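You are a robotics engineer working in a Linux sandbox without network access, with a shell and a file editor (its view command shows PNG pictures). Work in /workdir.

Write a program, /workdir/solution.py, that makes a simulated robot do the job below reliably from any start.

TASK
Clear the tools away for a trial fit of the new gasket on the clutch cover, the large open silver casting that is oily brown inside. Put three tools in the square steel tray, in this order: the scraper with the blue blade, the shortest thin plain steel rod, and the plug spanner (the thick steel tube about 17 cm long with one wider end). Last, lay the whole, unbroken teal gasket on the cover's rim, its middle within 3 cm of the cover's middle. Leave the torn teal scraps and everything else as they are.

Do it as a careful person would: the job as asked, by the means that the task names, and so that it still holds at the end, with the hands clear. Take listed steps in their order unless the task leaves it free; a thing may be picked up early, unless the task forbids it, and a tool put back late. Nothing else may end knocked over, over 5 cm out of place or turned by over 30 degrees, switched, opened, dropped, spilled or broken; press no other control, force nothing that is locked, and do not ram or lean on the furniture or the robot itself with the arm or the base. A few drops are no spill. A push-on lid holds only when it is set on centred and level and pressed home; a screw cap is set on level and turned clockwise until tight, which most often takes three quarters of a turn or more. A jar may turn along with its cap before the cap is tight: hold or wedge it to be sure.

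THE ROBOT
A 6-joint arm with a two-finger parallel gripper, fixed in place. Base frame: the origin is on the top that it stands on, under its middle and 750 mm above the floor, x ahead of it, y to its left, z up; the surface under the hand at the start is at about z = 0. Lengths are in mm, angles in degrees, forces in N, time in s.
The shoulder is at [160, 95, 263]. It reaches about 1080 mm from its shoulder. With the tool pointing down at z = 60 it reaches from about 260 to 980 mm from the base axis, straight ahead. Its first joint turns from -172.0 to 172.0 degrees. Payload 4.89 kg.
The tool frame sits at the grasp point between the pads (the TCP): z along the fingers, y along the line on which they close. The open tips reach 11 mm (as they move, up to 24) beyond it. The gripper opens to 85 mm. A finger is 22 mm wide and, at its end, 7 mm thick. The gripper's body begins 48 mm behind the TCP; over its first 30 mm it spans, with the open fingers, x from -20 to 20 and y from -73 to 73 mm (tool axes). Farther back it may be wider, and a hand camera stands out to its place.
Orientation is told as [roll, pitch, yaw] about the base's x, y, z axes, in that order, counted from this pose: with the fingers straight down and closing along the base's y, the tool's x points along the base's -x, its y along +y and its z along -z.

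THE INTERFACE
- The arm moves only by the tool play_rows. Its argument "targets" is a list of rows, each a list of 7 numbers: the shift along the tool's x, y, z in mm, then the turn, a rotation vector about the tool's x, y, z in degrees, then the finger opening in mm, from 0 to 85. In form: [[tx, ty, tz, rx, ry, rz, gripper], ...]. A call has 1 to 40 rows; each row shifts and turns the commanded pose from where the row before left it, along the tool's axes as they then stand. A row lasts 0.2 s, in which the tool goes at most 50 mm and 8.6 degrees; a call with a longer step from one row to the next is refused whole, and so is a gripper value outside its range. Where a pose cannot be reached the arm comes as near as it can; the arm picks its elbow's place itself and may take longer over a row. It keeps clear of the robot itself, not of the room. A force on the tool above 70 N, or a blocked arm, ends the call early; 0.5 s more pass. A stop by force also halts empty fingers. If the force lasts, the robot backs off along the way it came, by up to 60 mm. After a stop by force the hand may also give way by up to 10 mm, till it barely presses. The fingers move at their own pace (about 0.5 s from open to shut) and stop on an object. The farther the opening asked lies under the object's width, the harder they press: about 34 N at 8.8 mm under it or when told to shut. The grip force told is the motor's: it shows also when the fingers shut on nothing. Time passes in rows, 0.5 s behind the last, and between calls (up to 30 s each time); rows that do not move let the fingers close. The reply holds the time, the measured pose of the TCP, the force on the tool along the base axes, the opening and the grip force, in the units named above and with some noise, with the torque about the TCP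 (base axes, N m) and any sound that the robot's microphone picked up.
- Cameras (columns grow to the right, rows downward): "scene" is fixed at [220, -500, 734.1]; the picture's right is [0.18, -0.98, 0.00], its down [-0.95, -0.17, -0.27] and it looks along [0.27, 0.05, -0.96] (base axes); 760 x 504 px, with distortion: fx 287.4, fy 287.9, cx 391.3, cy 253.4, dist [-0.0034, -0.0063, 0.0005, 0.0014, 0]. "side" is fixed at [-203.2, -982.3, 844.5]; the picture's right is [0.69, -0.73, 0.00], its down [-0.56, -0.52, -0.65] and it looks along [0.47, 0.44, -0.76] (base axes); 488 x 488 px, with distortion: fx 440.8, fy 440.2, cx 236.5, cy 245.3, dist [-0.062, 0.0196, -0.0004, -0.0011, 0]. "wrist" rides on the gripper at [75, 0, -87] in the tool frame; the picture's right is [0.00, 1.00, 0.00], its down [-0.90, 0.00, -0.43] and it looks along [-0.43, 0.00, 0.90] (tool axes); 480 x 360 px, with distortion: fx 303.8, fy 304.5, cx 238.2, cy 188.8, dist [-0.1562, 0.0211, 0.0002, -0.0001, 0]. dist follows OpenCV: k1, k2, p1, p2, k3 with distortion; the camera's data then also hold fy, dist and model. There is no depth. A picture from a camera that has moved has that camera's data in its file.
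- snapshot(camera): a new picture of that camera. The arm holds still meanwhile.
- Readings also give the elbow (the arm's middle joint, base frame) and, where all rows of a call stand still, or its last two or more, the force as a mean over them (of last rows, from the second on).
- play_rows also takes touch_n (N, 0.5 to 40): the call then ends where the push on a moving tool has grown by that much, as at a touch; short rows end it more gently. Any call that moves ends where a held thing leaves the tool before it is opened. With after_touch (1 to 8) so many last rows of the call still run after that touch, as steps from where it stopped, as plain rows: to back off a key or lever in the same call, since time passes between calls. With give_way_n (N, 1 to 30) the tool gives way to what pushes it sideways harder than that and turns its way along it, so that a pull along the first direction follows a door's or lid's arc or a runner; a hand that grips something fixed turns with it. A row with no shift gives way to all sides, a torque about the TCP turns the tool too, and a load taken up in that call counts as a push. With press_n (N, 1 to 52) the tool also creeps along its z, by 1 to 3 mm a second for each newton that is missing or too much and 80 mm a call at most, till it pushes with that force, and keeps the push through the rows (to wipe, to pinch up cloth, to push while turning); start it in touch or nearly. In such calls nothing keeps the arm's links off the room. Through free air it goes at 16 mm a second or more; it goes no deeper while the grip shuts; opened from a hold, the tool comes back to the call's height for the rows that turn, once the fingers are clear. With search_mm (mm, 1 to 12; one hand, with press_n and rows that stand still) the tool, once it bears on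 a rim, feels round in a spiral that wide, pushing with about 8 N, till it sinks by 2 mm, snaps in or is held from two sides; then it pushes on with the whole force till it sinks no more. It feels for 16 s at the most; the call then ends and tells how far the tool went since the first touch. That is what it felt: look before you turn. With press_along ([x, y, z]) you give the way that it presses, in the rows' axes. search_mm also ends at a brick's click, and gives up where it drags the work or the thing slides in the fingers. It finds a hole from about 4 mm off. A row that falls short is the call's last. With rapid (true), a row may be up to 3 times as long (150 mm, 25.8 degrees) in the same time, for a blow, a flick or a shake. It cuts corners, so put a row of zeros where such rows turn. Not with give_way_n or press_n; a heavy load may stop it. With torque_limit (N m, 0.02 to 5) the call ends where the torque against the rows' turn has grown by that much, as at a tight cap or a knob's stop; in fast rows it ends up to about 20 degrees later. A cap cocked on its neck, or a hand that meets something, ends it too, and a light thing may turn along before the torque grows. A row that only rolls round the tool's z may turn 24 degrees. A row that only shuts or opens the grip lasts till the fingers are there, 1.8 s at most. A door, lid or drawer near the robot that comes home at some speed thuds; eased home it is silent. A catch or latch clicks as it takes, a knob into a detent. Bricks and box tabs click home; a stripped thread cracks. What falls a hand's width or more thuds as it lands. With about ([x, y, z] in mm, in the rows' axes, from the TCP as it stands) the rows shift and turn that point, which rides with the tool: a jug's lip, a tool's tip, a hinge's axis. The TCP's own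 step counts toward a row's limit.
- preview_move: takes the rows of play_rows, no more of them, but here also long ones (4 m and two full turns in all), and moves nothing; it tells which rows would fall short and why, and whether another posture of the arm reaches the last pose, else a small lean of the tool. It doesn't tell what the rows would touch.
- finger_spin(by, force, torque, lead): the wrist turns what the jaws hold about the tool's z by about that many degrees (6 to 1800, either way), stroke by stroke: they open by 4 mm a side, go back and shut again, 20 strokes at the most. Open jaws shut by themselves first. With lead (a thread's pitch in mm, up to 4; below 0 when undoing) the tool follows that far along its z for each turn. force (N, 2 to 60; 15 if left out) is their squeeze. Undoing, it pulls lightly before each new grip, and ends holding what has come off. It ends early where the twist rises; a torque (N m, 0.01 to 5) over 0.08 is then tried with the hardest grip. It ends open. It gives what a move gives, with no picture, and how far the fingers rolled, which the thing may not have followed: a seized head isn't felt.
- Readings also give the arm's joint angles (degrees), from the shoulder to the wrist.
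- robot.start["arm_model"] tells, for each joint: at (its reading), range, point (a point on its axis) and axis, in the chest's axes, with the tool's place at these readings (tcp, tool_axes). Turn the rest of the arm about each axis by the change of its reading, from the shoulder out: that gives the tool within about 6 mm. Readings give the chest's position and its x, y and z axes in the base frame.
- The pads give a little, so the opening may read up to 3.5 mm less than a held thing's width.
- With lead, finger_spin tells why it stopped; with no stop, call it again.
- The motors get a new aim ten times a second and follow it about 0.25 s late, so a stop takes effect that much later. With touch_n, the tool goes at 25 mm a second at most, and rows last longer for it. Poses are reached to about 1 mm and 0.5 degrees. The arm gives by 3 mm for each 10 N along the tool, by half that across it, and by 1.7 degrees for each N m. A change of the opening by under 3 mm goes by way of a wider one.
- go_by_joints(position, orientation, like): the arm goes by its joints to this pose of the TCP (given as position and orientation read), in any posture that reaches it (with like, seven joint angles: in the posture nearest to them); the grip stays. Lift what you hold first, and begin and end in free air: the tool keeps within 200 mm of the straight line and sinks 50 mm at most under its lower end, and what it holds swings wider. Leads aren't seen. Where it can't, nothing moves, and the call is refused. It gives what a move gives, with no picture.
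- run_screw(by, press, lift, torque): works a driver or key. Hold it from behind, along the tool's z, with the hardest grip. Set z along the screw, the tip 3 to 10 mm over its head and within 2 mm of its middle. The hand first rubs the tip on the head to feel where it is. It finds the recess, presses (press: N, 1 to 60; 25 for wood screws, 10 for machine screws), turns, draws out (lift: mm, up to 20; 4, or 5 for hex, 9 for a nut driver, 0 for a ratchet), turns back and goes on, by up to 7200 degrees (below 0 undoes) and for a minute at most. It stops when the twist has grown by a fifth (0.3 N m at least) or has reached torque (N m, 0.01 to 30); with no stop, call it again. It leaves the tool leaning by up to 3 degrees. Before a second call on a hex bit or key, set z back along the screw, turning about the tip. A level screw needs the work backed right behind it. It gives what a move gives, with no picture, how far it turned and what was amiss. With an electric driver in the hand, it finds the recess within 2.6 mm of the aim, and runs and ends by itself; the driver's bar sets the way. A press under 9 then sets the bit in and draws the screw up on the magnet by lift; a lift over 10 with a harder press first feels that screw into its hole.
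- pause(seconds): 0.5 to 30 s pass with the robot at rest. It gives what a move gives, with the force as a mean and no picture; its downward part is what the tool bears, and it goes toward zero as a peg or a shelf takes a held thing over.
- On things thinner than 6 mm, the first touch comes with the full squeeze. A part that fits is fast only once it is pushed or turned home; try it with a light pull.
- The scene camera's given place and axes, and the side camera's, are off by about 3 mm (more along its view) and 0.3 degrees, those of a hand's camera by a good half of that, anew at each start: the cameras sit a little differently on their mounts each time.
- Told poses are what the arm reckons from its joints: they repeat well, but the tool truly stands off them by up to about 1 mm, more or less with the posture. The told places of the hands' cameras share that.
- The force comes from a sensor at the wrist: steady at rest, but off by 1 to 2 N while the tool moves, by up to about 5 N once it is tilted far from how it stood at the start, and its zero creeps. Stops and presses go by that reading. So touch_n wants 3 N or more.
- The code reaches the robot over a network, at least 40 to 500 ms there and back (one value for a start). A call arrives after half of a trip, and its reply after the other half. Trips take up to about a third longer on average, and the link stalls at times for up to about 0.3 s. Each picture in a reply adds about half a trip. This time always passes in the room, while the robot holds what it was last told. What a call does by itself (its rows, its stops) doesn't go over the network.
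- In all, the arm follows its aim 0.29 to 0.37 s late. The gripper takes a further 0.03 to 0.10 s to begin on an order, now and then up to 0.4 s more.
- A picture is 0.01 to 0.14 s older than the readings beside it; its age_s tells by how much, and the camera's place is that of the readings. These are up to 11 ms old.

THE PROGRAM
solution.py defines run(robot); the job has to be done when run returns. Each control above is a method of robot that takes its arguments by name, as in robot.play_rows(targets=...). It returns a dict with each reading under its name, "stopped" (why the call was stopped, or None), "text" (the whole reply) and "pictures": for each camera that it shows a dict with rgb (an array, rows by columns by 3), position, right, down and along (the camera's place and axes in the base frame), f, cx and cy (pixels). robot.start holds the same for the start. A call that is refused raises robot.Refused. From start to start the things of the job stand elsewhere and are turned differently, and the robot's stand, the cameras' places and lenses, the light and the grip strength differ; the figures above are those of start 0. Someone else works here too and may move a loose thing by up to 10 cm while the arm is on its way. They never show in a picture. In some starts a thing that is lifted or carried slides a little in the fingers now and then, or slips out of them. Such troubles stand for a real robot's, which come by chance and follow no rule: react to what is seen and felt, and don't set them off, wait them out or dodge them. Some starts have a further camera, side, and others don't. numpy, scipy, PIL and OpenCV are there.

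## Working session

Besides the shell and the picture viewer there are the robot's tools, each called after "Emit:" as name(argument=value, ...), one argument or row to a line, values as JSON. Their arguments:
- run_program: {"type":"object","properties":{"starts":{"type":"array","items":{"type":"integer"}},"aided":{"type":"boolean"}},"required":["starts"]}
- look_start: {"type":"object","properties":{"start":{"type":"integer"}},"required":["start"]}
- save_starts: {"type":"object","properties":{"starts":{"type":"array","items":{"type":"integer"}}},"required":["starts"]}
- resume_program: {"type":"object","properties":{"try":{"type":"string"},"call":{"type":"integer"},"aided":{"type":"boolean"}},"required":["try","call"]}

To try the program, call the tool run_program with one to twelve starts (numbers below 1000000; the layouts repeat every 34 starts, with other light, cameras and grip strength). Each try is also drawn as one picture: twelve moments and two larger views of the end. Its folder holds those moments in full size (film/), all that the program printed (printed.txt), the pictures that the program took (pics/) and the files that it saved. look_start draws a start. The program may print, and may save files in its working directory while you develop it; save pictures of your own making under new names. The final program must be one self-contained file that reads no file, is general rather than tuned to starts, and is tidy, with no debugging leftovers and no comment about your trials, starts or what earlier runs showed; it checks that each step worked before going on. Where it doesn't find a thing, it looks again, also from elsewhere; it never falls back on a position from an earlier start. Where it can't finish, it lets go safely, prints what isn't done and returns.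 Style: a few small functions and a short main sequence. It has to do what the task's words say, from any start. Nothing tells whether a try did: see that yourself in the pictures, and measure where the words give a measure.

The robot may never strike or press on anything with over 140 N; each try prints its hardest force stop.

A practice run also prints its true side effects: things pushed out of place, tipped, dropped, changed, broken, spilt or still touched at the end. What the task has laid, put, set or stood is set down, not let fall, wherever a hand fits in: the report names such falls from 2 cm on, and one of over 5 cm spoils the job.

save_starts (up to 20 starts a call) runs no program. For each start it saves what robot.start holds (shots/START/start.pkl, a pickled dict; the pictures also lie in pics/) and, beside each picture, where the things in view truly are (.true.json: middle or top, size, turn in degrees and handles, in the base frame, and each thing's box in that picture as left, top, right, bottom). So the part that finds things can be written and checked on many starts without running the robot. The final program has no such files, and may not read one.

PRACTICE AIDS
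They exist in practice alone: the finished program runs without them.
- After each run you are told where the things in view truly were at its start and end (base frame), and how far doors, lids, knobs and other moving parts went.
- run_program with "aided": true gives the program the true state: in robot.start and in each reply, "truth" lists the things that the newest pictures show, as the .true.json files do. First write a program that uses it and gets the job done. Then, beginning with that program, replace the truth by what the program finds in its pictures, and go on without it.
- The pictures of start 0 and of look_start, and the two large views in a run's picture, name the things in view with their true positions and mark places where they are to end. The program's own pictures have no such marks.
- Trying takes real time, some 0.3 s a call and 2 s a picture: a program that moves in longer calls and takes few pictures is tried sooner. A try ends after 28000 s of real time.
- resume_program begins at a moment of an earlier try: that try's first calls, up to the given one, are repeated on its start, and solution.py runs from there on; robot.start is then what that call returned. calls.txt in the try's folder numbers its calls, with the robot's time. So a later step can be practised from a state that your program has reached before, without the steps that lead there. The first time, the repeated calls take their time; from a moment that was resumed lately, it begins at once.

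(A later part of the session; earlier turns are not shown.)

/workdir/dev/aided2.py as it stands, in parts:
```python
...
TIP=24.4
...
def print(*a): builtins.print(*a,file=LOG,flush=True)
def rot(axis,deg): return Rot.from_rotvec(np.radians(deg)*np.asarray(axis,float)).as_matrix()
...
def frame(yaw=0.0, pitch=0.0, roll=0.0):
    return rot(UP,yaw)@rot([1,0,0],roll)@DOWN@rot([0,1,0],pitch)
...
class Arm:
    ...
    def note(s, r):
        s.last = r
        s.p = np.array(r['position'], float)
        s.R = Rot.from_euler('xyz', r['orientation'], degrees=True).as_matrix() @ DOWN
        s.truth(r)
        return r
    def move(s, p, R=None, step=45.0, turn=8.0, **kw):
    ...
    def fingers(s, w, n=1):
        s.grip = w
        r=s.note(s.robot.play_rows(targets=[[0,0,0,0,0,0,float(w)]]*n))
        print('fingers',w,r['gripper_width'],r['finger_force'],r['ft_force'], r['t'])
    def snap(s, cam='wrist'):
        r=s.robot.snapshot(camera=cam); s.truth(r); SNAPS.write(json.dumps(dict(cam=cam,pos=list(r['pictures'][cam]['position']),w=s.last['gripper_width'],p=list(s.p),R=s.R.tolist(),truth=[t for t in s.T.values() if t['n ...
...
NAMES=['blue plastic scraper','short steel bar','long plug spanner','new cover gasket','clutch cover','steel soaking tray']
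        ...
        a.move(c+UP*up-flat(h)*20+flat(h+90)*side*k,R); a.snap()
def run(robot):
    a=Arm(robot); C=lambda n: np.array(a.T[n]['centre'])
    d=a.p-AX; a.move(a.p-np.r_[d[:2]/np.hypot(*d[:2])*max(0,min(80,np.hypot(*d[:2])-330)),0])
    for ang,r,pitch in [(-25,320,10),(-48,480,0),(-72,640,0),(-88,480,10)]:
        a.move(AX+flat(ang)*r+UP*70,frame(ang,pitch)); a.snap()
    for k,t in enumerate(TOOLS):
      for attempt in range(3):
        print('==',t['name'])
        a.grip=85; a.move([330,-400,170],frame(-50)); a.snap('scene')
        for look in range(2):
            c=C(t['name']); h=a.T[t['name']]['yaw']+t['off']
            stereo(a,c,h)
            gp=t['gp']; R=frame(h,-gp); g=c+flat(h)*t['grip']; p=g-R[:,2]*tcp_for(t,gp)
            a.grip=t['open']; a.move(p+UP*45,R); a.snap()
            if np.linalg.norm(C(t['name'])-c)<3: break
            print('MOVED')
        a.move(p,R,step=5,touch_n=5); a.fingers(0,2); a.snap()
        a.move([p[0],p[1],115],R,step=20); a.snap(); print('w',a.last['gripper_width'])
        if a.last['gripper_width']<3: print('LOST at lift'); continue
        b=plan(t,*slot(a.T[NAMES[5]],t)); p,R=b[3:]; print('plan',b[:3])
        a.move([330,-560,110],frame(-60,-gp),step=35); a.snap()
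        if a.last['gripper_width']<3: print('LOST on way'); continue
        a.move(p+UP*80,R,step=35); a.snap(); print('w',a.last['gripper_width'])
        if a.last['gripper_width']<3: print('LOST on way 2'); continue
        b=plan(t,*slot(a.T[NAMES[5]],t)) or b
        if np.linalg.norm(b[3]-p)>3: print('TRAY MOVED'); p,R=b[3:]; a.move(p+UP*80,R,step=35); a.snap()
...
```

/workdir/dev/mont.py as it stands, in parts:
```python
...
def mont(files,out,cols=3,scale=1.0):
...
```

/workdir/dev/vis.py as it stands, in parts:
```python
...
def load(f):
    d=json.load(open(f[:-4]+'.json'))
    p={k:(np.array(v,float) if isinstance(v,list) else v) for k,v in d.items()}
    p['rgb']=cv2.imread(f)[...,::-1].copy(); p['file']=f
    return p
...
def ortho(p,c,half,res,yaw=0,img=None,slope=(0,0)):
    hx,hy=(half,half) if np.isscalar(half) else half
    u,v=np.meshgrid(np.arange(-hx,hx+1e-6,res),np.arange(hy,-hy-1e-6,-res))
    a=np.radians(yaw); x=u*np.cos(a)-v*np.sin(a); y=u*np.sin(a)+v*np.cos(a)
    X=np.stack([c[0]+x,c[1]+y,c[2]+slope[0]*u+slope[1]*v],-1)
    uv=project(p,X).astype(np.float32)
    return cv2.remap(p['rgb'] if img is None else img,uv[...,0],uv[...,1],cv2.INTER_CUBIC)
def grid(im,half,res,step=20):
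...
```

View /workdir/view/a.png

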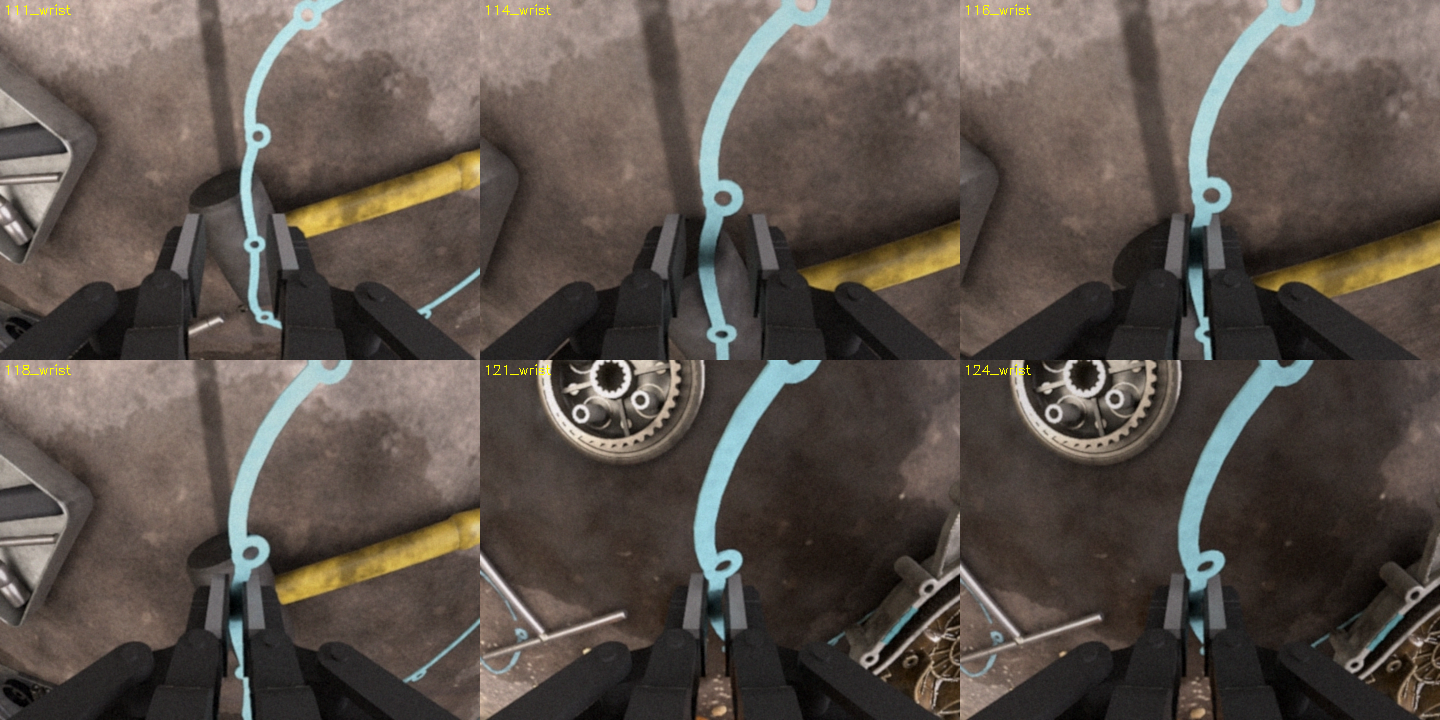

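```bash
cd /workdir; ls runs/004_start0/pics/*.png | tr '\n' ' '; cat > dev/g1.py <<'E'
import sys; sys.path.insert(0,'dev')
from vis import *; from mont import mont
fs=sorted(glob.glob('runs/004_start0/pics/*_wrist.png'))
ims=[]
for f in fs[17:22]:
    p=load(f); print(f,p['position'].round(0),p['along'].round(2))
    ims.append(grid(ortho(p,[53,-493,43],150,0.5,-45,slope=(0.123,0)),150,0.5))
mont(ims,'view/a.png',3,1)
E
python3 dev/g1.py; cat shots/0/pics/000_scene.true.json | python3 -c "
import json,sys
d=json.load(sys.stdin)
for t in (d if isinstance(d,list) else d['things']): print(t)
" | cut -c1-260
```

```text
runs/004_start0/pics/000_scene.png runs/004_start0/pics/000_side.png runs/004_start0/pics/000_wrist.png runs/004_start0/pics/003_wrist.png runs/004_start0/pics/005_wrist.png runs/004_start0/pics/008_wrist.png runs/004_start0/pics/010_wrist.png runs/004_start0/pics/013_wrist.png runs/004_start0/pics/015_wrist.png runs/004_start0/pics/017_wrist.png runs/004_start0/pics/021_wrist.png runs/004_start0/pics/023_wrist.png runs/004_start0/pics/026_wrist.png runs/004_start0/pics/028_wrist.png runs/004_start0/pics/031_wrist.png runs/004_start0/pics/035_wrist.png runs/004_start0/pics/037_wrist.png runs/004_start0/pics/039_wrist.png runs/004_start0/pics/042_wrist.png runs/004_start0/pics/045_wrist.png runs/004_start0/pics/048_wrist.png runs/004_start0/pics/050_wrist.png runs/004_start0/pics/053_wrist.png runs/004_start0/pics/055_wrist.png runs/004_start0/pics/056_scene.png runs/004_start0/pics/057_side.png runs/004_start0/pics/045_wrist.png [  56. -352.  361.] [ 0.01 -0.43 -0.9 ]
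runs/004_start0/pics/048_wrist.png [  53. -461.  392.] [-0.   -0.09 -1.  ]
runs/004_start0/pics/050_wrist.png [ -13. -428.  383.] [ 0.19 -0.19 -0.96]
runs/004_start0/pics/053_wrist.png [ 118. -429.  382.] [-0.19 -0.18 -0.97]
runs/004_start0/pics/055_wrist.png [ -41. -494.  382.] [ 0.27 -0.   -0.96]
{'name': 'blue plastic scraper', 'centre': [380.0, -229.0, 73.0], 'size': [178.0, 32.0, 22.0], 'yaw': -45.0, 'tilt': 0, 'foot_top_z': [62.0, 84.0], 'box': [259, 225, 330, 271]}
{'name': 'steel soaking tray', 'centre': [235.0, -895.0, 20.0], 'size': [170.0, 170.0, 40.0], 'yaw': 1.0, 'tilt': 0, 'foot_top_z': [0.0, 40.0], 'box': [520, 319, 606, 409]}
{'name': 'short steel bar', 'centre': [436.0, -164.0, 24.0], 'size': [122.0, 71.0, 10.0], 'yaw': -49.0, 'tilt': 2, 'foot_top_z': [17.0, 31.0], 'box': [266, 208, 299, 249]}
{'name': 'long plug spanner', 'centre': [561.0, -521.0, 10.0], 'size': [34.0, 175.0, 21.0], 'yaw': -45.0, 'tilt': 9, 'foot_top_z': [-6.0, 25.0], 'box': [403, 183, 439, 239]}
{'name': 'new cover gasket', 'centre': [53.0, -493.0, 43.0], 'size': [272.0, 281.0, 1.0], 'yaw': -45.0, 'tilt': 7, 'foot_top_z': [23.0, 62.0], 'box': [303, 340, 433, 489]}
{'name': 'clutch cover', 'centre': [418.0, -182.0, 31.0], 'size': [280.0, 305.0, 63.0], 'yaw': -45.0, 'tilt': 0, 'foot_top_z': [0.0, 63.0], 'box': [216, 172, 329, 302]}
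{'name': 'folding footrest', 'centre': [569.0, -157.0, 303.0], 'handles': [[547.0, -163.0, 303.0]], 'moves': 'turns', 'axis': [-0.25, 0.97, 0.0], 'pivot': [611.0, -147.0, 304.0], 'now': -0.0, 'shut_open': [0.0, 80.0], 'box': [235, 82, 254, 130]}
{'name': 'rear brake pedal', 'centre': [621.0, -282.0, 264.0], 'handles': [[615.0, -301.0, 278.0]], 'moves': 'turns', 'axis': [0.82, 0.57, 0.0], 'pivot': [660.0, -133.0, 260.0], 'now': -0.0, 'shut_open': [0.0, 11.0], 'box': [256, 80, 347, 131]}
{'name': 'clutch release lever', 'centre': [405.0, -50.0, 31.0], 'handles': [[420.0, 4.0, 35.0]], 'moves': 'turns', 'axis': [0.34, -0.94, -0.06], 'pivot': [387.0, -9.0, 34.0], 'now': -0.0, 'shut_open': [0.0, 35.0], 'box': [214, 220, 263, 238]}
{'name': 'clutch hub', 'centre': [401.0, -378.0, 16.0], 'size': [111.0, 111.0, 32.0], 'yaw': -45.0, 'tilt': 0, 'foot_top_z': [0.0, 32.0], 'box': [338, 237, 380, 279]}
{'name': 'dried mud crumb', 'centre': [662.0, -190.0, 4.0], 'size': [16.0, 10.0, 7.0], 'yaw': -45.0, 'tilt': 2, 'foot_top_z': [0.0, 7.0]}
{'name': 'gasket scrap', 'centre': [203.0, -207.0, 1.0], 'size': [28.0, 30.0, 1.0], 'yaw': -45.0, 'tilt': 0, 'foot_top_z': [0.0, 1.0], 'box': [272, 313, 279, 329]}
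{'name': 'black breather cover', 'centre': [221.0, -64.0, 10.0], 'size': [97.0, 155.0, 20.0], 'yaw': -45.0, 'tilt': 0, 'foot_top_z': [0.0, 20.0], 'box': [198, 270, 242, 334]}
{'name': 'torn gasket strip', 'centre': [324.0, 29.0, 1.0], 'size': [65.0, 85.0, 1.0], 'yaw': -45.0, 'tilt': 0, 'foot_top_z': [0.0, 1.0], 'box': [188, 248, 222, 267]}
{'name': 'T-handle socket wrench', 'centre': [539.0, -478.0, 7.0], 'size': [179.0, 280.0, 25.0], 'yaw': -45.0, 'tilt': 2, 'foot_top_z': [-12.0, 26.0], 'box': [351, 162, 444, 253]}
{'name': 'yellow oil pump gear', 'centre': [820.0, -300.0, 278.0], 'handles': [[817.0, -302.0, 242.0]], 'moves': 'turns', 'axis': [0.82, 0.57, 0.0], 'pivot': [820.0, -299.0, 278.0], 'now': 0.0, 'shut_open': [0.0, 360.0], 'box': [333, 10, 368, 50]}
```

View /workdir/view/a.png

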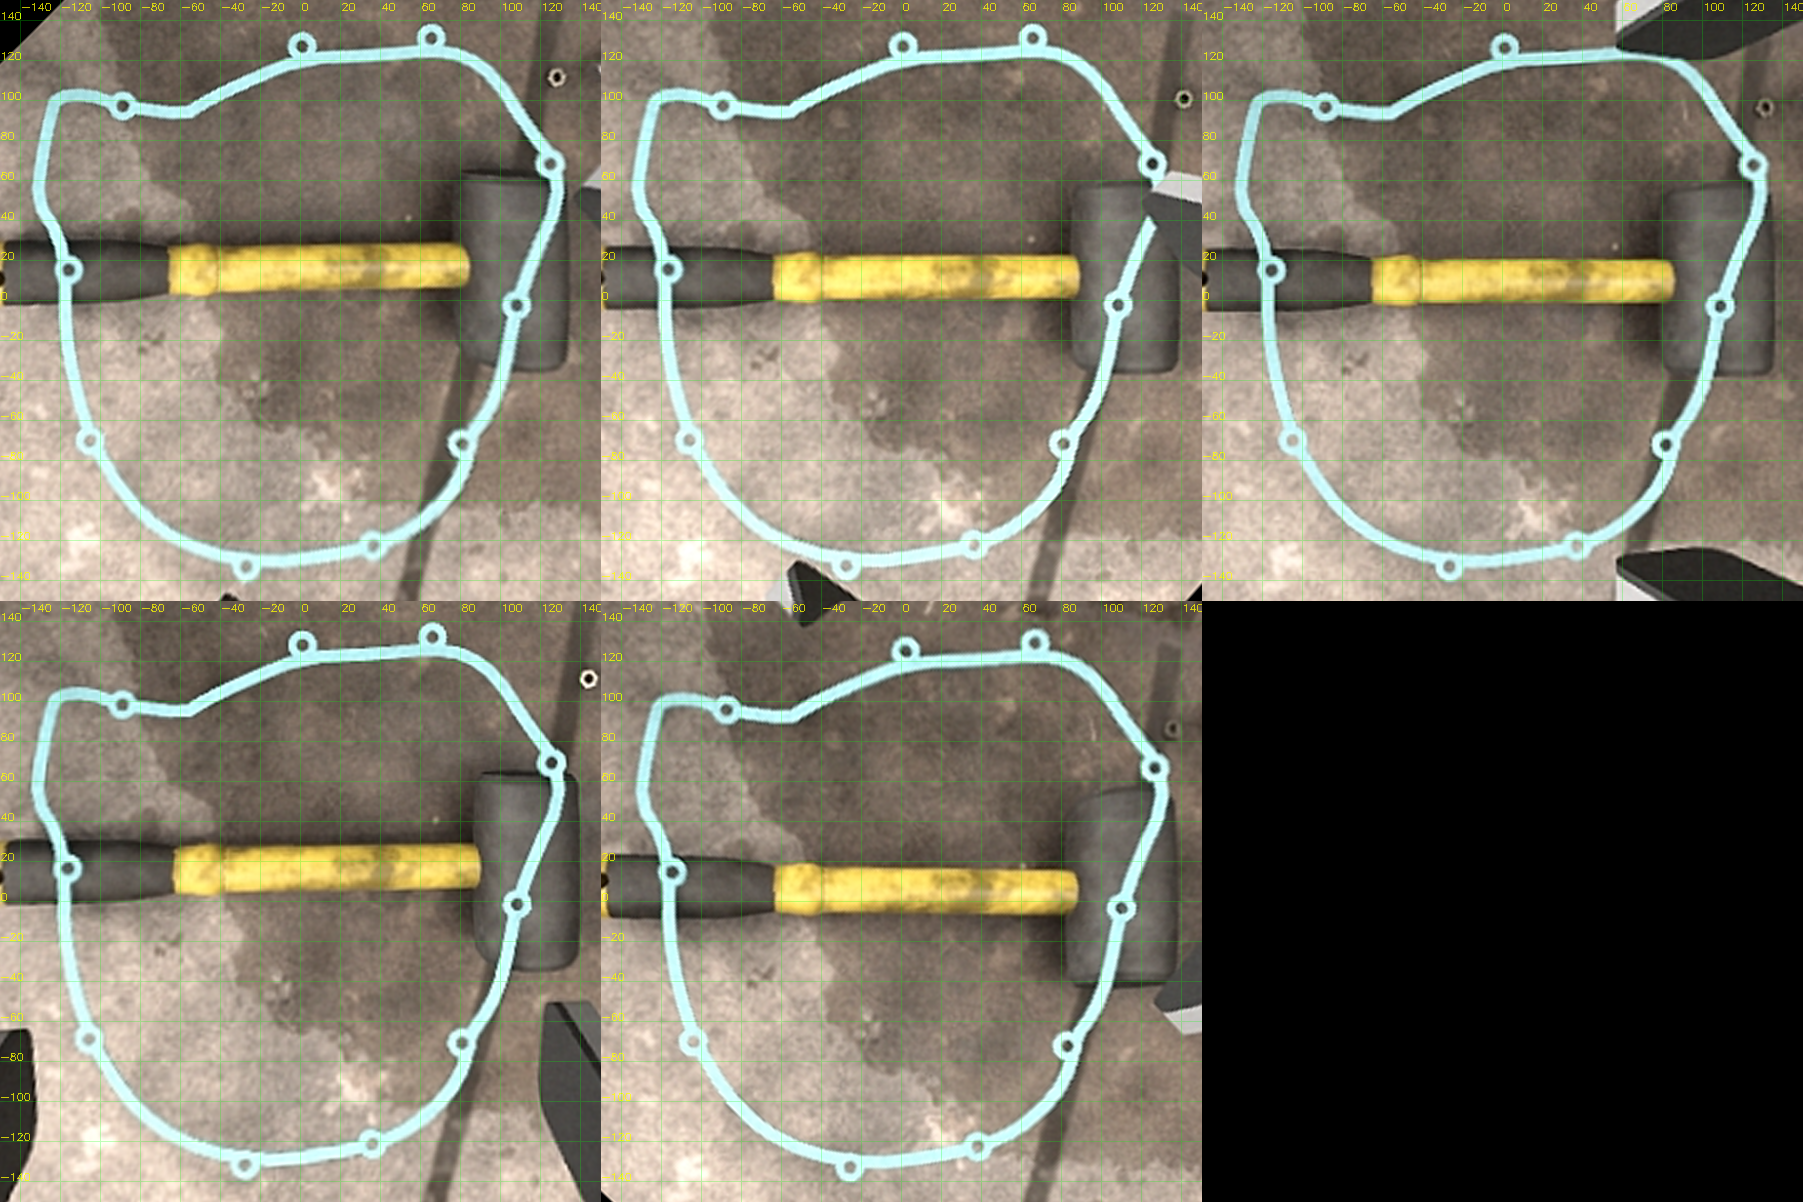

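```bash
cd /workdir; cat > dev/g2.py <<'E'
import sys; sys.path.insert(0,'dev')
from vis import *; from mont import mont
from scipy import ndimage as ndi, interpolate as ip
fs=['runs/004_start0/pics/%03d_wrist.png'%i for i in (45,53,55)]
res=.25
ims=[ortho(load(f),[53,-493,43],150,res,-45,slope=(0.123,0)).astype(np.float32) for f in fs]
im=ims[0]*.5+ims[1]*.25+ims[2]*.25
t=(im[...,1]+im[...,2])/2-im[...,0]
b=im[...,2]
m=(t>15)&(b>190)
lab,n=ndi.label(m); k=np.argmax(np.bincount(lab.ravel())[1:])+1; m=lab==k
uv=lambda r,c:(c*res-150,150-r*res)
hl,nh=ndi.label(ndi.binary_fill_holes(m)&~m)
lugs=[]
for i in range(1,nh+1):
    a=(hl==i).sum()*res*res
    if 10<a<80: lugs.append(uv(*ndi.center_of_mass(hl==i))); print(np.round(lugs[-1],1),2*np.sqrt(a/np.pi))
d=ndi.distance_transform_edt(m)*res
big=hl==(np.argmax(np.bincount(hl.ravel())[1:])+1)
di=ndi.distance_transform_edt(~big)*res; do=ndi.distance_transform_edt(ndi.binary_fill_holes(m))*res
cs,_=cv2.findContours((di<do).astype(np.uint8),cv2.RETR_EXTERNAL,cv2.CHAIN_APPROX_NONE)
c=max(cs,key=len)[:,0]; P=np.stack(uv(c[:,1],c[:,0]),1); w=d[c[:,1],c[:,0]]*2
lugs=np.array(lugs); far=np.linalg.norm(P[:,None]-lugs,axis=2).min(1)>10.5
print('width',np.median(w[far]))
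s=np.r_[0,np.cumsum(np.linalg.norm(np.diff(ndi.gaussian_filter1d(P,6,axis=0,mode='wrap'),axis=0),axis=1))]
tck,u=ip.splprep(np.r_[P[far],P[far][:1]].T,u=np.r_[s[far],s[-1]+.25+s[far][0]],per=1,s=far.sum()*0.02)
Q=np.array(ip.splev(np.linspace(u[0],u[-1],2000,endpoint=False),tck)).T
ap=cv2.approxPolyDP(Q.astype(np.float32)[:,None],0.45,True)[:,0]
print(len(ap),s[-1]); print([tuple(map(lambda x:round(float(x),1),q)) for q in ap])
o=np.ascontiguousarray(im[...,::-1].astype(np.uint8))
px=lambda q:np.stack([(q[:,0]+150)/res,(150-q[:,1])/res],1).round().astype(np.int32)
cv2.polylines(o,[px(ap)],True,(0,0,255),1)
for q in px(ap): cv2.circle(o,tuple(map(int,q)),3,(255,0,0),-1)
for q in px(lugs): cv2.circle(o,tuple(map(int,q)),int(7/res),(0,0,255),1)
cv2.imwrite('view/a.png',o); np.savez('dev/gasket.npz',P=ap,lugs=lugs,Q=Q)
print('COM',Q.mean(0))
E
python3 dev/g2.py
```

```text
[ 65.7 131.1] 6.389306918834871
[  1. 127.] 6.549218057391721
[-88.7  97.3] 6.627726932618989
[125.4  68.3] 6.432750982580687
[-115.6   15.4] 6.799596382741817
[108.5  -2.3] 6.401749592585065
[-104.9  -69.8] 5.440847306724618
[ 81.3 -71.7] 6.301520316671834
[  36.8 -122.2] 4.820437914901168
[ -26.9 -132.7] 5.292567428401227
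width 5.70087712549569
59 849.6698000340423
[(88.1, 118.4), (78.0, 122.8), (66.1, 124.4), (17.9, 121.6), (5.6, 120.2), (-5.5, 117.7), (-16.1, 114.0), (-41.6, 102.2), (-54.2, 95.0), (-58.6, 93.9), (-73.5, 94.8), (-99.8, 101.0), (-110.4, 102.6), (-117.5, 101.9), (-120.2, 100.6), (-122.3, 98.6), (-125.1, 90.1), (-128.8, 71.3), (-130.3, 61.3), (-130.5, 53.2), (-129.2, 47.0), (-122.3, 34.6), (-119.1, 24.4), (-117.9, 14.9), (-116.2, -18.8), (-114.2, -32.3), (-111.6, -44.7), (-104.4, -66.4), (-94.6, -85.6), (-88.4, -94.6), (-81.9, -102.5), (-75.2, -109.0), (-68.4, -114.2), (-60.7, -118.7), (-51.8, -122.8), (-42.7, -126.0), (-33.5, -128.2), (-15.4, -129.9), (5.2, -128.1), (31.1, -123.4), (40.5, -120.7), (48.7, -117.4), (56.5, -113.0), (64.0, -107.4), (70.5, -101.2), (75.7, -94.6), (80.9, -84.8), (88.5, -64.1), (95.7, -51.8), (98.7, -44.7), (110.6, 3.5), (115.9, 18.7), (126.4, 43.4), (128.6, 52.8), (128.3, 58.6), (126.9, 64.2), (120.4, 77.6), (98.8, 108.7), (93.7, 114.3)]
COM [-4.02417434  7.07020923]
```

View /workdir/view/a.png

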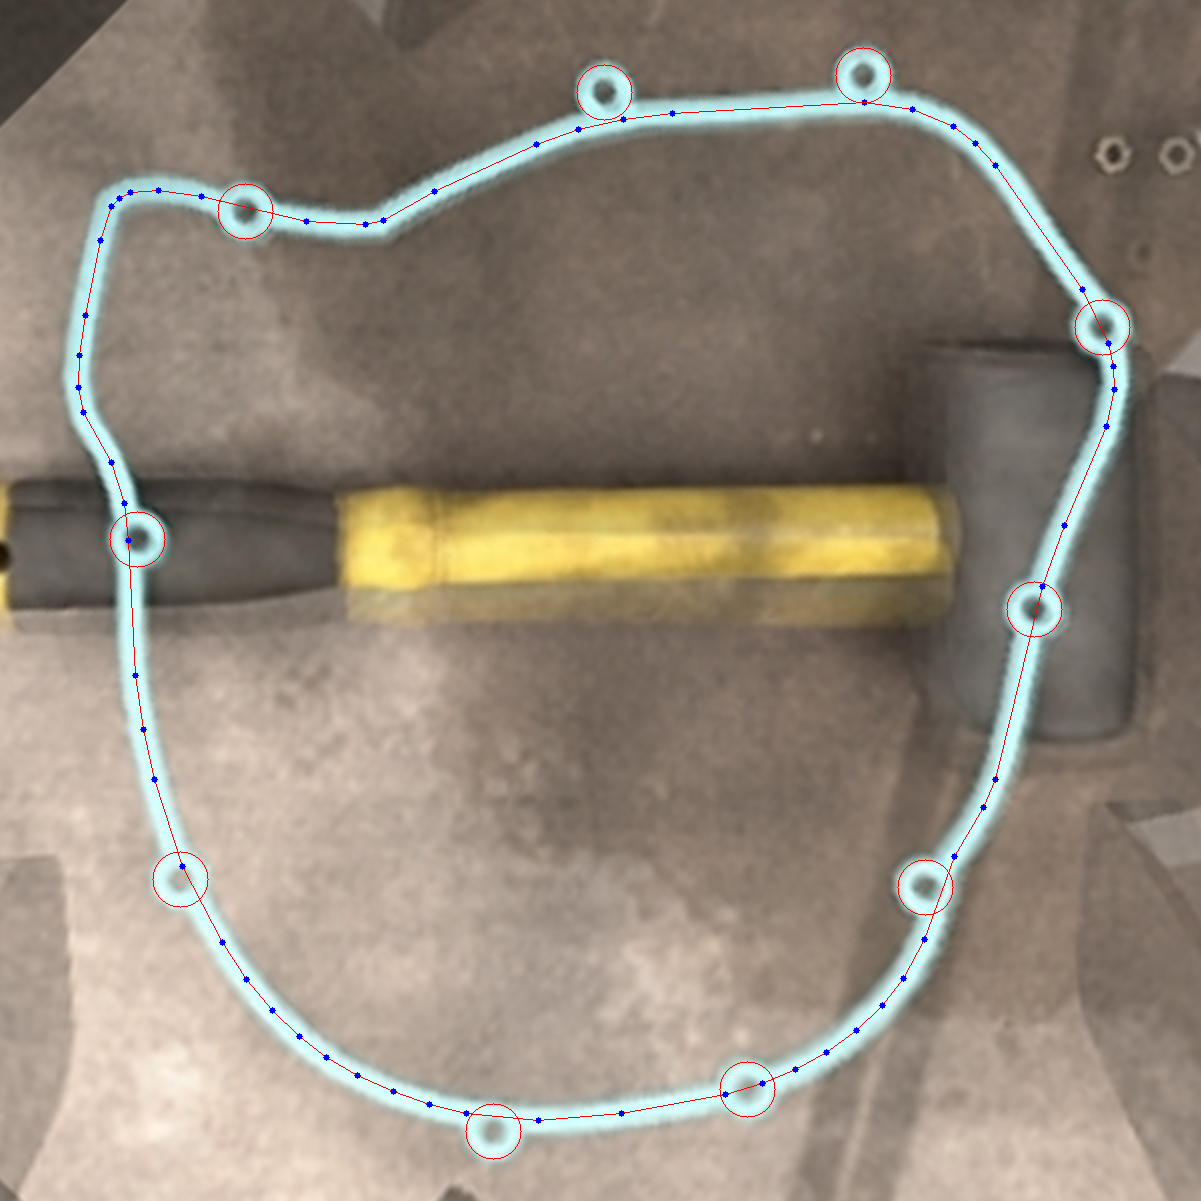

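```bash
cd /workdir; python3 - <<'E'
s=open('dev/aided2.py').read()
s=s[:s.index('def run(robot):')]+'''
def run(robot):
    a=Arm(robot); C=lambda n: np.array(a.T[n]['centre'])
    a.move([330,-400,200],frame(-50))
    for loc,tan in (([82.,-72,0],70),([94.5,-52,0],68),([37.,-122,0],18)):
        print('== grip',loc)
        a.grip=85; a.move([250,-480,220],frame(-60)); a.snap('scene'); a.snap()
        c=C(NAMES[3]); G=rot(UP,a.T[NAMES[3]]['yaw'])@rot([0,1,0],-a.T[NAMES[3]]['tilt'])
        Rl=frame(tan); R=G@Rl; p=c+G@np.array(loc)-R[:,2]*(TIP-12)
        a.grip=30; a.move(p+UP*70,R); a.move(p,R,step=5,touch_n=5); a.snap(); a.fingers(0,2); a.snap()
        a.move(p+UP*90,R,step=10); a.snap(); print('lifted')
        for st in (25,50,100,150):
            up=a.R.T@UP*st
            a.note(robot.play_rows(targets=[[*up,0,0,0,0],[0]*7,[*(-up),0,0,0,0],[0]*7]*2,rapid=True)); a.snap()
            t=a.T[NAMES[3]]; print('shake',st,t['tilt'],(a.R.T@(t['centre']-a.p)).round(0),a.last['gripper_width'],a.last['stopped'])
            if t['tilt']>15 or t['tilt']<1: break
        a.move(p,R,step=5,touch_n=5); a.fingers(24,2); a.move(p+UP*70); a.snap()
'''
open('solution.py','w').write(s)
E
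```

```text
(no output)
```

Emit:
run_program(
  starts=[8,2],
  aided=true,
)

```text
start 8: the program ran to its end; ended at 101 s after 61 calls; force stops 0; side effects: none; picture: runs/010_start8/film.png
truly, at the start (base frame, mm): blue plastic scraper middle [451.0, -229.0, 73.0], turned -45.0 degrees; steel soaking tray middle [255.0, -817.0, 20.0], turned -106.0 degrees; short steel bar middle [506.0, -165.0, 24.0], turned -49.0 degrees; long plug spanner middle [632.0, -521.0, 10.0], turned -45.0 degrees; new cover gasket middle [123.0, -493.0, 43.0], turned -45.0 degrees; clutch cover middle [489.0, -182.0, 31.0], turned -45.0 degrees; rear brake pedal middle [691.0, -282.0, 264.0], turned to -0.0 degrees (shut 0.0, open 11.0); folding footrest middle [639.0, -158.0, 303.0], turned to -0.0 degrees (shut 0.0, open 80.0); clutch hub middle [471.0, -378.0, 16.0], turned -45.0 degrees; T-handle socket wrench middle [610.0, -479.0, 7.0], turned -45.0 degrees; thin gasket shred middle [672.0, -453.0, 1.0], turned -45.0 degrees; small nut middle [326.0, -533.0, 3.0], turned -35.0 degrees; socket extension bar middle [453.0, -603.0, 13.0], turned -45.0 degrees; gasket scrap middle [274.0, -207.0, 1.0], turned -45.0 degrees; yellow oil pump gear middle [891.0, -300.0, 278.0], turned to 0.0 degrees (shut 0.0, open 360.0); clutch release lever middle [476.0, -50.0, 31.0], turned to -0.0 degrees (shut 0.0, open 35.0)
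truly, at the end (base frame, mm): blue plastic scraper middle [451.0, -229.0, 73.0], turned -45.0 degrees; steel soaking tray middle [255.0, -817.0, 20.0], turned -106.0 degrees; short steel bar middle [506.0, -165.0, 24.0], turned -49.0 degrees; long plug spanner middle [632.0, -521.0, 10.0], turned -45.0 degrees; new cover gasket middle [116.0, -488.0, 39.0], turned -40.0 degrees; clutch cover middle [489.0, -182.0, 31.0], turned -45.0 degrees; rubber mallet middle [127.0, -481.0, 29.0], turned -45.0 degrees; socket extension bar middle [453.0, -603.0, 13.0], turned -45.0 degrees
truly, parts that move: rear brake pedal turns from 0 (shut) to 11 (open) degrees: -0 at the start, -0 to -0 on the way, -0 at the end; folding footrest turns from 0 (shut) to 80 (open) degrees: -0 at the start, -0 to -0 on the way, -0 at the end; yellow oil pump gear turns from 0 (shut) to 360 (open) degrees: 0 at the start, 0 to 0 on the way, 0 at the end; clutch release lever turns from 0 (shut) to 35 (open) degrees: -0 at the start, -0 to -0 on the way, -0 at the end

start 2: the program ran to its end; ended at 87 s after 61 calls; force stops 0; side effects: none; picture: runs/010_start2/film.png
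truly, at the start (base frame, mm): blue plastic scraper middle [415.0, -194.0, 73.0], turned -45.0 degrees; steel soaking tray middle [350.0, -984.0, 20.0], turned 10.0 degrees; short steel bar middle [471.0, -129.0, 24.0], turned -49.0 degrees; long plug spanner middle [597.0, -486.0, 10.0], turned -45.0 degrees; new cover gasket middle [88.0, -457.0, 43.0], turned -45.0 degrees; clutch cover middle [454.0, -147.0, 31.0], turned -45.0 degrees; rubber mallet middle [92.0, -445.0, 29.0], turned -45.0 degrees; small nut middle [290.0, -497.0, 3.0], turned -35.0 degrees; gasket scrap middle [239.0, -172.0, 1.0], turned -45.0 degrees; clutch hub middle [436.0, -342.0, 16.0], turned -45.0 degrees; socket extension bar middle [418.0, -568.0, 13.0], turned -45.0 degrees
truly, at the end (base frame, mm): blue plastic scraper middle [415.0, -194.0, 73.0], turned -45.0 degrees; steel soaking tray middle [350.0, -984.0, 20.0], turned 10.0 degrees; short steel bar middle [471.0, -129.0, 24.0], turned -49.0 degrees; long plug spanner middle [597.0, -486.0, 10.0], turned -45.0 degrees; new cover gasket middle [79.0, -451.0, 38.0], turned -39.0 degrees; clutch cover middle [454.0, -147.0, 31.0], turned -45.0 degrees; rubber mallet middle [92.0, -445.0, 29.0], turned -45.0 degrees; socket extension bar middle [418.0, -568.0, 13.0], turned -45.0 degrees; gasket scrap middle [239.0, -172.0, 1.0], turned -45.0 degrees
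truly, parts that move: rear brake pedal turns from 0 (shut) to 11 (open) degrees: -0 at the start, -0 to -0 on the way, -0 at the end
```

```bash
cd /workdir; cat runs/010_start8/log.txt | cut -c1-150; echo; cat runs/010_start2/log.txt | cut -c1-150
```

```text
== grip [82.0, -72, 0]
   truth 13.7 new cover gasket [113.0, -492.0, 44.0] -40.0 6 in hand [-31. 106.  11.] tcp [ 128. -600.   66.]
fingers 0 14.8 20.3 [0.0, 0.0, 0.2] 13.7
   truth 16.8 new cover gasket [106.0, -505.0, 88.0] -36.0 32 in hand [-17. 103.  57.] tcp [ 129. -600.  155.]
lifted
shake 25 32 [-17. 103.  57.] 14.8 None
   truth 24.9 new cover gasket [118.0, -490.0, 41.0] -41.0 7 in hand [-35. 106.  14.] tcp [ 129. -600.   66.]
fingers 24 24.0 0.0 [-0.2, 0.2, 0.0] 26.4
== grip [94.5, -52, 0]
fingers 0 6.5 20.5 [-0.8, 0.0, 0.2] 41.2
   truth 44.5 new cover gasket [116.0, -487.0, 132.0] -41.0 7 in hand [-12. 111.  11.] tcp [ 154. -590.  154.]
lifted
   truth 47.5 new cover gasket [116.0, -488.0, 129.0] -41.0 8 in hand [-11. 110.  14.] tcp [ 154. -590.  154.]
shake 25 8 [-12. 111.  14.] 6.5 None
shake 50 8 [-11. 110.  14.] 6.5 None
shake 100 10 [-12. 111.  18.] 6.5 None
shake 150 10 [-12. 111.  18.] 6.5 None
   truth 61.6 new cover gasket [116.0, -488.0, 41.0] -40.0 7 in hand [-12. 111.  11.] tcp [ 153. -591.   64.]
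fingers 24 24.0 0.0 [-0.3, 0.0, 0.4] 63.2
== grip [37.0, -122, 0]
fingers 0 0.0 16.6 [-0.3, 0.2, 0.2] 77.1
lifted
shake 25 11 [ 13. 132. 100.] 0.0 None
shake 50 11 [ 13. 133. 100.] 0.0 None
shake 100 11 [ 13. 133. 101.] 0.0 None
shake 150 11 [ 13. 133. 101.] 0.0 None
fingers 24 24.0 0.1 [-0.4, 0.4, 0.1] 98.7

== grip [82.0, -72, 0]
   truth 12.9 new cover gasket [78.0, -456.0, 42.0] -40.0 7 in hand [-30. 107.  12.] tcp [  94. -564.   65.]
fingers 0 14.8 21.3 [-0.1, -0.1, 0.3] 12.9
   truth 16.0 new cover gasket [75.0, -466.0, 94.0] -37.0 25 in hand [-23. 104.  51.] tcp [  94. -565.  156.]
lifted
shake 25 25 [-23. 104.  51.] 14.8 None
   truth 23.6 new cover gasket [80.0, -455.0, 41.0] -41.0 7 in hand [-34. 106.  14.] tcp [  92. -564.   65.]
fingers 24 23.9 0.1 [-0.5, -0.3, 0.0] 25.1
== grip [94.5, -52, 0]
   truth 39.2 new cover gasket [77.0, -452.0, 39.0] -40.0 7 in hand [-12. 111.  13.] tcp [ 115. -554.   64.]
fingers 0 6.5 19.9 [-0.4, 0.3, 0.5] 39.2
   truth 42.5 new cover gasket [77.0, -453.0, 128.0] -40.0 8 in hand [-11. 110.  14.] tcp [ 116. -555.  154.]
lifted
shake 25 8 [-11. 110.  14.] 6.5 None
shake 50 8 [-11. 111.  14.] 6.5 None
shake 100 8 [-10. 111.  14.] 6.5 None
   truth 53.4 new cover gasket [80.0, -453.0, 118.0] -39.0 13 in hand [-13. 110.  25.] tcp [ 116. -555.  154.]
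shake 150 13 [-13. 111.  26.] 6.5 None
   truth 58.4 new cover gasket [79.0, -452.0, 40.0] -39.0 8 in hand [-12. 110.  12.] tcp [ 116. -555.   64.]
fingers 24 23.9 0.1 [-0.6, -0.4, 0.0] 59.9
== grip [37.0, -122, 0]
off [25.8 10.3 10.5] ; short by 30.0 mm and 5.0 degrees)
joints allow a turn about the tool's z of: [250.0, -90.0]
chest position: [-0.0, -0.1, 262.9]
chest axes: [[1.0, -0.0001, 0.0], [0.0001, 1.0, 0.0], [0.0, 0.0, 1.0]]
off [25.9 10.6 79.4] t's body; short by 5.0 mm and 0.0 degrees)
joints allow a turn about the tool's z of: [250.0, -90.0]
chest position: [-0.0, -0.1, 262.9]
chest axes: [[1.0, 0.0, 0.0], [0.0, 1.0, 0.0], [0.0, 0.0, 1.0]]
fingers 0 0.0 17.0 [-0.6, -0.1, -0.2] 70.4
off [ 25.9  10.6 -10.6] 's body; short by 10.0 mm and 2.0 degrees)
joints allow a turn about the tool's z of: [250.0, -90.0]
chest position: [-0.0, -0.1, 262.9]
chest axes: [[1.0, 0.0, 0.0], [0.0, 1.0, 0.0], [0.0, 0.0, 1.0]]
lifted
shake 25 11 [ 38. 110.  89.] 0.0 None
shake 50 11 [ 38. 110.  89.] 0.0 None
shake 100 11 [ 38. 110.  89.] 0.0 None
shake 150 11 [ 39. 110.  89.] 0.0 None
off [25.5 10.8 78.9] t's body; short by 5.0 mm and 0.0 degrees)
joints allow a turn about the tool's z of: [250.0, -90.0]
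chest position: [-0.0, -0.1, 262.9]
chest axes: [[1.0, 0.0, 0.0], [0.0, 1.0, 0.0], [0.0, 0.0, 1.0]]
fingers 24 23.9 0.0 [-0.6, -0.5, 0.2] 85.4
off [25.5 10.8  8.9] 's body; short by 29.0 mm and 0.0 degrees)
joints allow a turn about the tool's z of: [250.0, -90.0]
chest position: [-0.0, -0.1, 262.9]
chest axes: [[1.0, 0.0, 0.0], [0.0, 1.0, 0.0], [0.0, 0.0, 1.0]]
```

```bash
cd /workdir; cat > dev/data.py <<'E'
import sys; sys.path.insert(0,'/workdir/dev')
from vis import *; from mont import mont
import os
NAMES=dict(scraper='blue plastic scraper',rod='short steel bar',spanner='long plug spanner',gasket='new cover gasket',cover='clutch cover',tray='steel soaking tray')
def run(d):
    fs=[f for f in sorted(glob.glob(d+'/pics/*.png')) if not os.path.basename(f).startswith('000')]
    S=[json.loads(l) for l in open(d+'/snaps.jsonl')]
    out=[]
    for f,s in zip(fs,S):
        p=load(f); p['cam']=s['cam']; p['w']=s['w']; p['tcp']=np.array(s['p']); p['R']=np.array(s['R'])
        p['T']={k:t for k,n in NAMES.items() for t in s['truth'] if t['name']==n}; out.append(p)
    return out
RUNS=sorted(glob.glob('/workdir/runs/009_start*'))
E
python3 - <<'E'
import sys; sys.path.insert(0,'dev')
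from data import *
r=run(RUNS[0])
for i,p in enumerate(r): print(i,p['cam'],p['position'].round(0),p['w'],end=' | ')
ims=[]
for d in RUNS[:12:3]:
    r=run(d); ims+=[r[i]['rgb'][...,::-1] for i in range(4)]
mont(ims,'view/a.png',4,1)
E
```

```text
0 wrist [ 297. -111.  435.] 85.2 | 1 wrist [ 331. -300.  421.] 85.2 | 2 wrist [ 233. -537.  423.] 85.2 | 3 wrist [  76. -421.  432.] 85.2 | 4 scene [ 220. -500.  734.] 85.2 | 5 wrist [ 383. -161.  281.] 85.2 | 6 wrist [ 313. -233.  281.] 85.2 | 7 wrist [ 319. -168.  215.] 44.4 | 8 wrist [ 320. -168.  170.] 28.1 | 9 wrist [ 320. -168.  197.] 28.1 | 10 wrist [ 288. -488.  191.] 28.1 | 11 wrist [ 249. -849.  184.] 28.1 | 12 wrist [ 251. -850.  106.] 28.1 | 13 wrist [ 291. -786.  250.] 85.2 | 14 scene [ 220. -500.  734.] 85.2 | 15 wrist [ 400. -120.  233.] 85.2 | 16 wrist [ 364. -214.  232.] 85.2 | 17 wrist [ 371. -162.  154.] 20.4 | 18 wrist [ 370. -162.  108.] 10.1 | 19 wrist [ 370. -162.  185.] 9.6 | 20 wrist [ 282. -481.  181.] 9.6 | 21 wrist [ 304. -858.  165.] 9.6 | 22 wrist [ 303. -858.   91.] 9.6 | 23 wrist [ 289. -785.  250.] 84.7 | 24 scene [ 220. -500.  734.] 85.2 | 25 wrist [ 702. -534.  217.] 84.7 | 26 wrist [ 637. -456.  218.] 85.2 | 27 wrist [ 700. -472.  159.] 34.1 | 28 wrist [ 698. -471.  113.] 19.7 | 29 wrist [ 700. -471.  204.] 19.7 | 30 wrist [ 292. -495.  198.] 19.7 | 31 wrist [ 446. -848.  181.] 19.7 | 32 wrist [ 446. -848.  103.] 19.7 | 33 wrist [ 288. -784.  250.] 84.7 | 34 scene [ 220. -500.  734.] 84.7 | 35 wrist [ 340. -139.  355.] 84.7 | 36 wrist [ 331. -262.  335.] 84.7 | 37 wrist [  86. -431.  390.] 84.7 | 38 wrist [  20. -460.  392.] 84.7 | 39 wrist [  40. -651.  222.] 26.4 | 40 wrist [  39. -651.  151.] 26.4 | 41 wrist [  40. -651.  151.] 6.5 | 42 wrist [  40. -652.  219.] 6.5 | 43 wrist [ 426. -348.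  215.] 6.5 | 44 scene [ 220. -500.  734.] 6.5 | 45 wrist [ 425. -347.  174.] 6.5 | 46 wrist [ 339. -139.  353.] 85.2 | 47 wrist [ 332. -263.  336.] 85.2 | 
```

View /workdir/view/a.png

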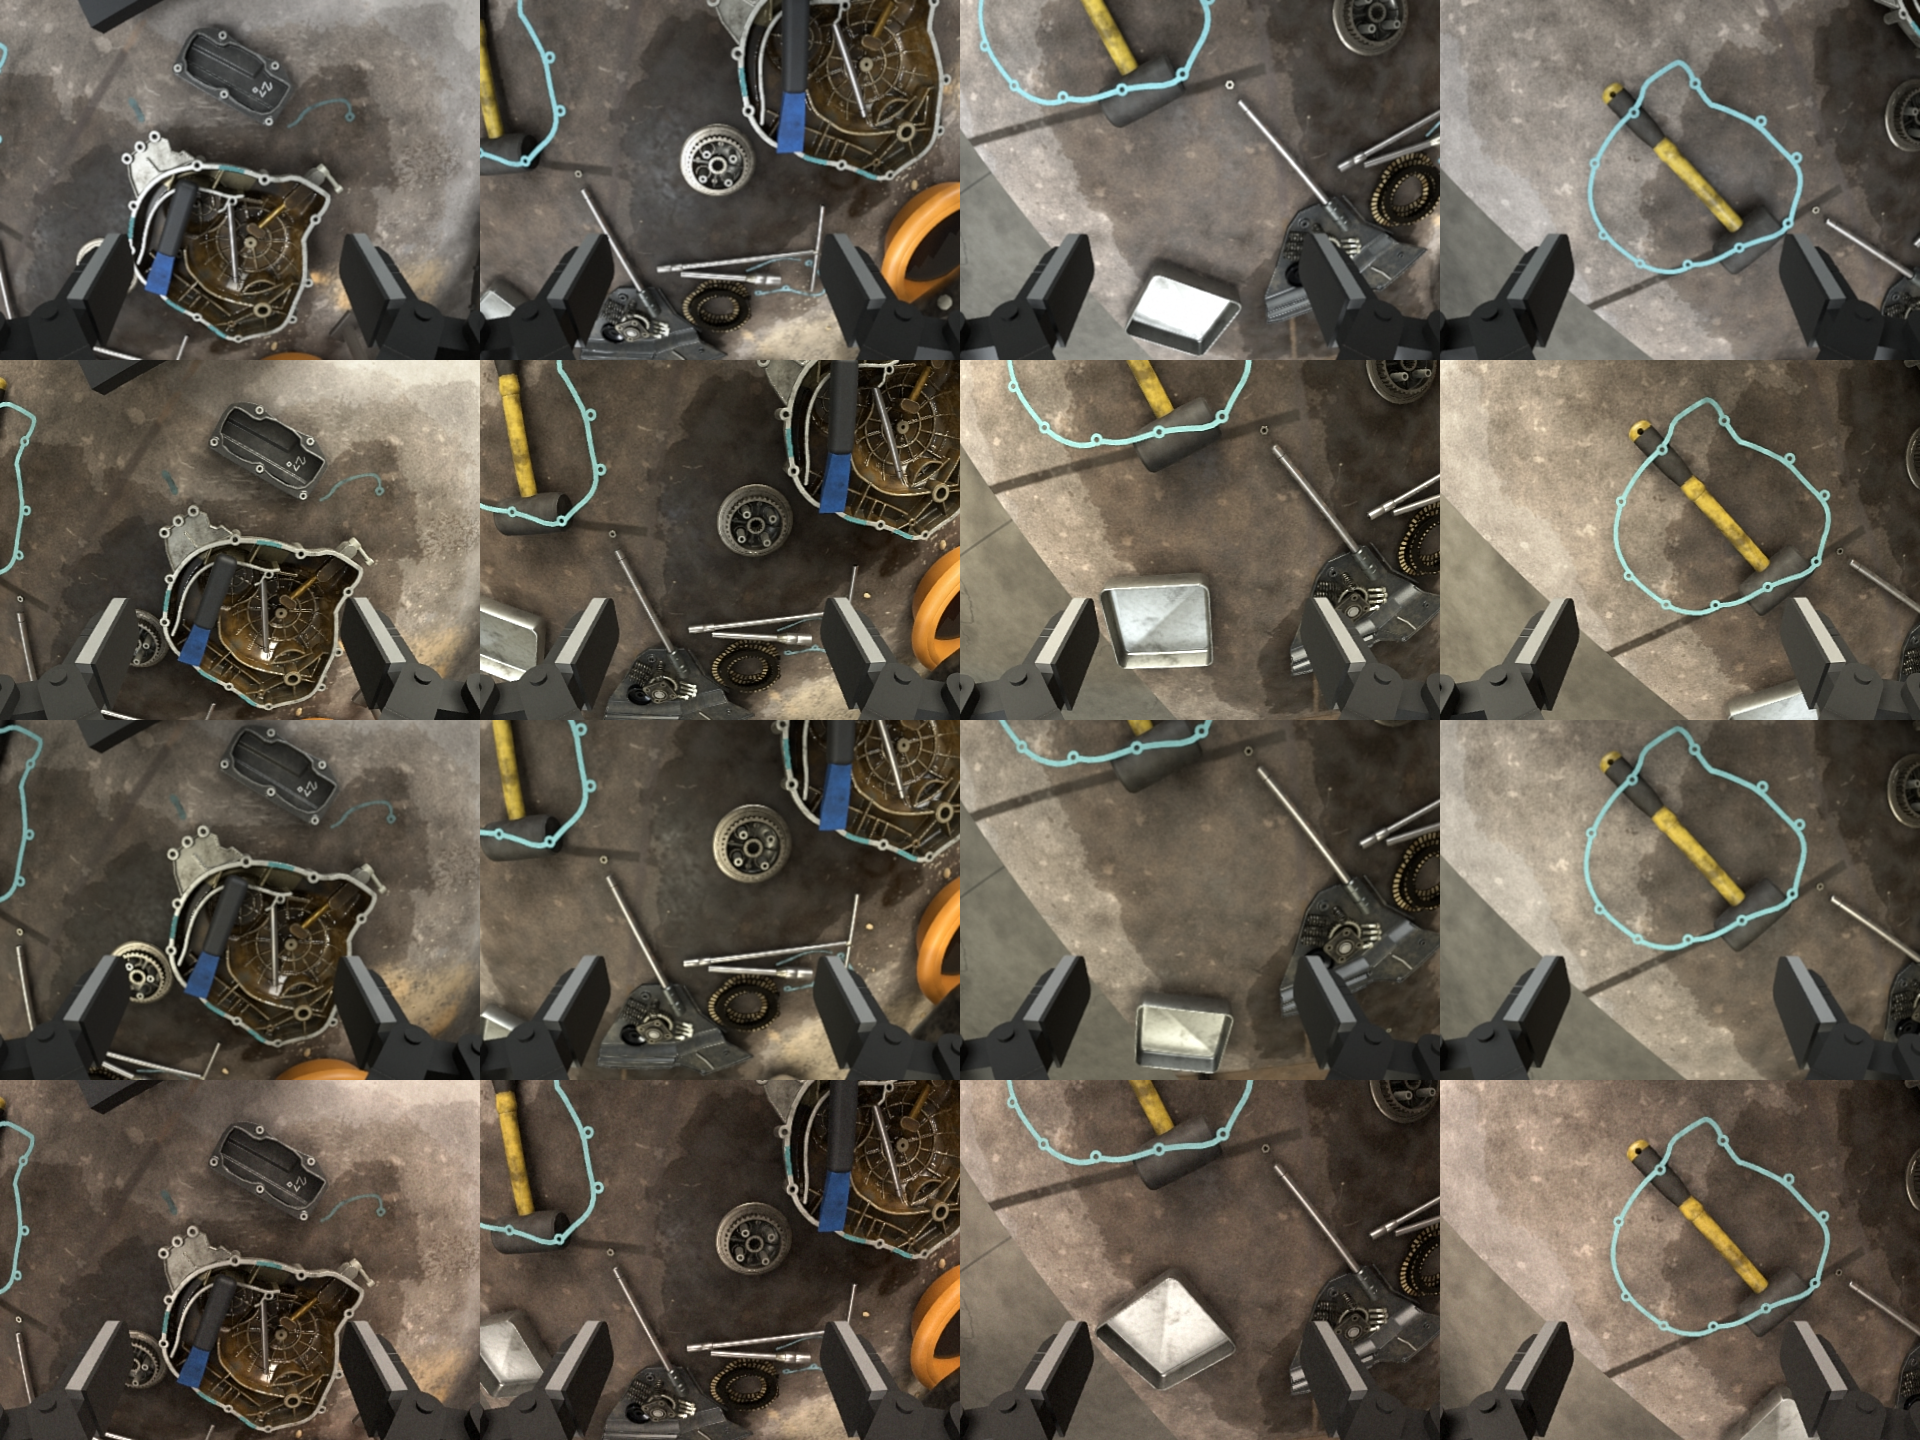

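```bash
cd /workdir; python3 - <<'E'
import sys; sys.path.insert(0,'dev')
from data import *
rows=[]
for d in RUNS[:12]:
    r=run(d)
    if len(r)!=48: continue
    row=[]
    for k,idx,off in (('rod',(0,15,16),28.3),('spanner',(1,25,26),-95.5)):
        for i in idx:
            t=r[idx[1]]['T'][k]
            row.append(ortho(r[i],t['centre'],(105,38),0.7,t['yaw']+off)[...,::-1])
    rows+=row
mont(rows,'view/a.png',6,1)
E
```

```text
(no output)
```

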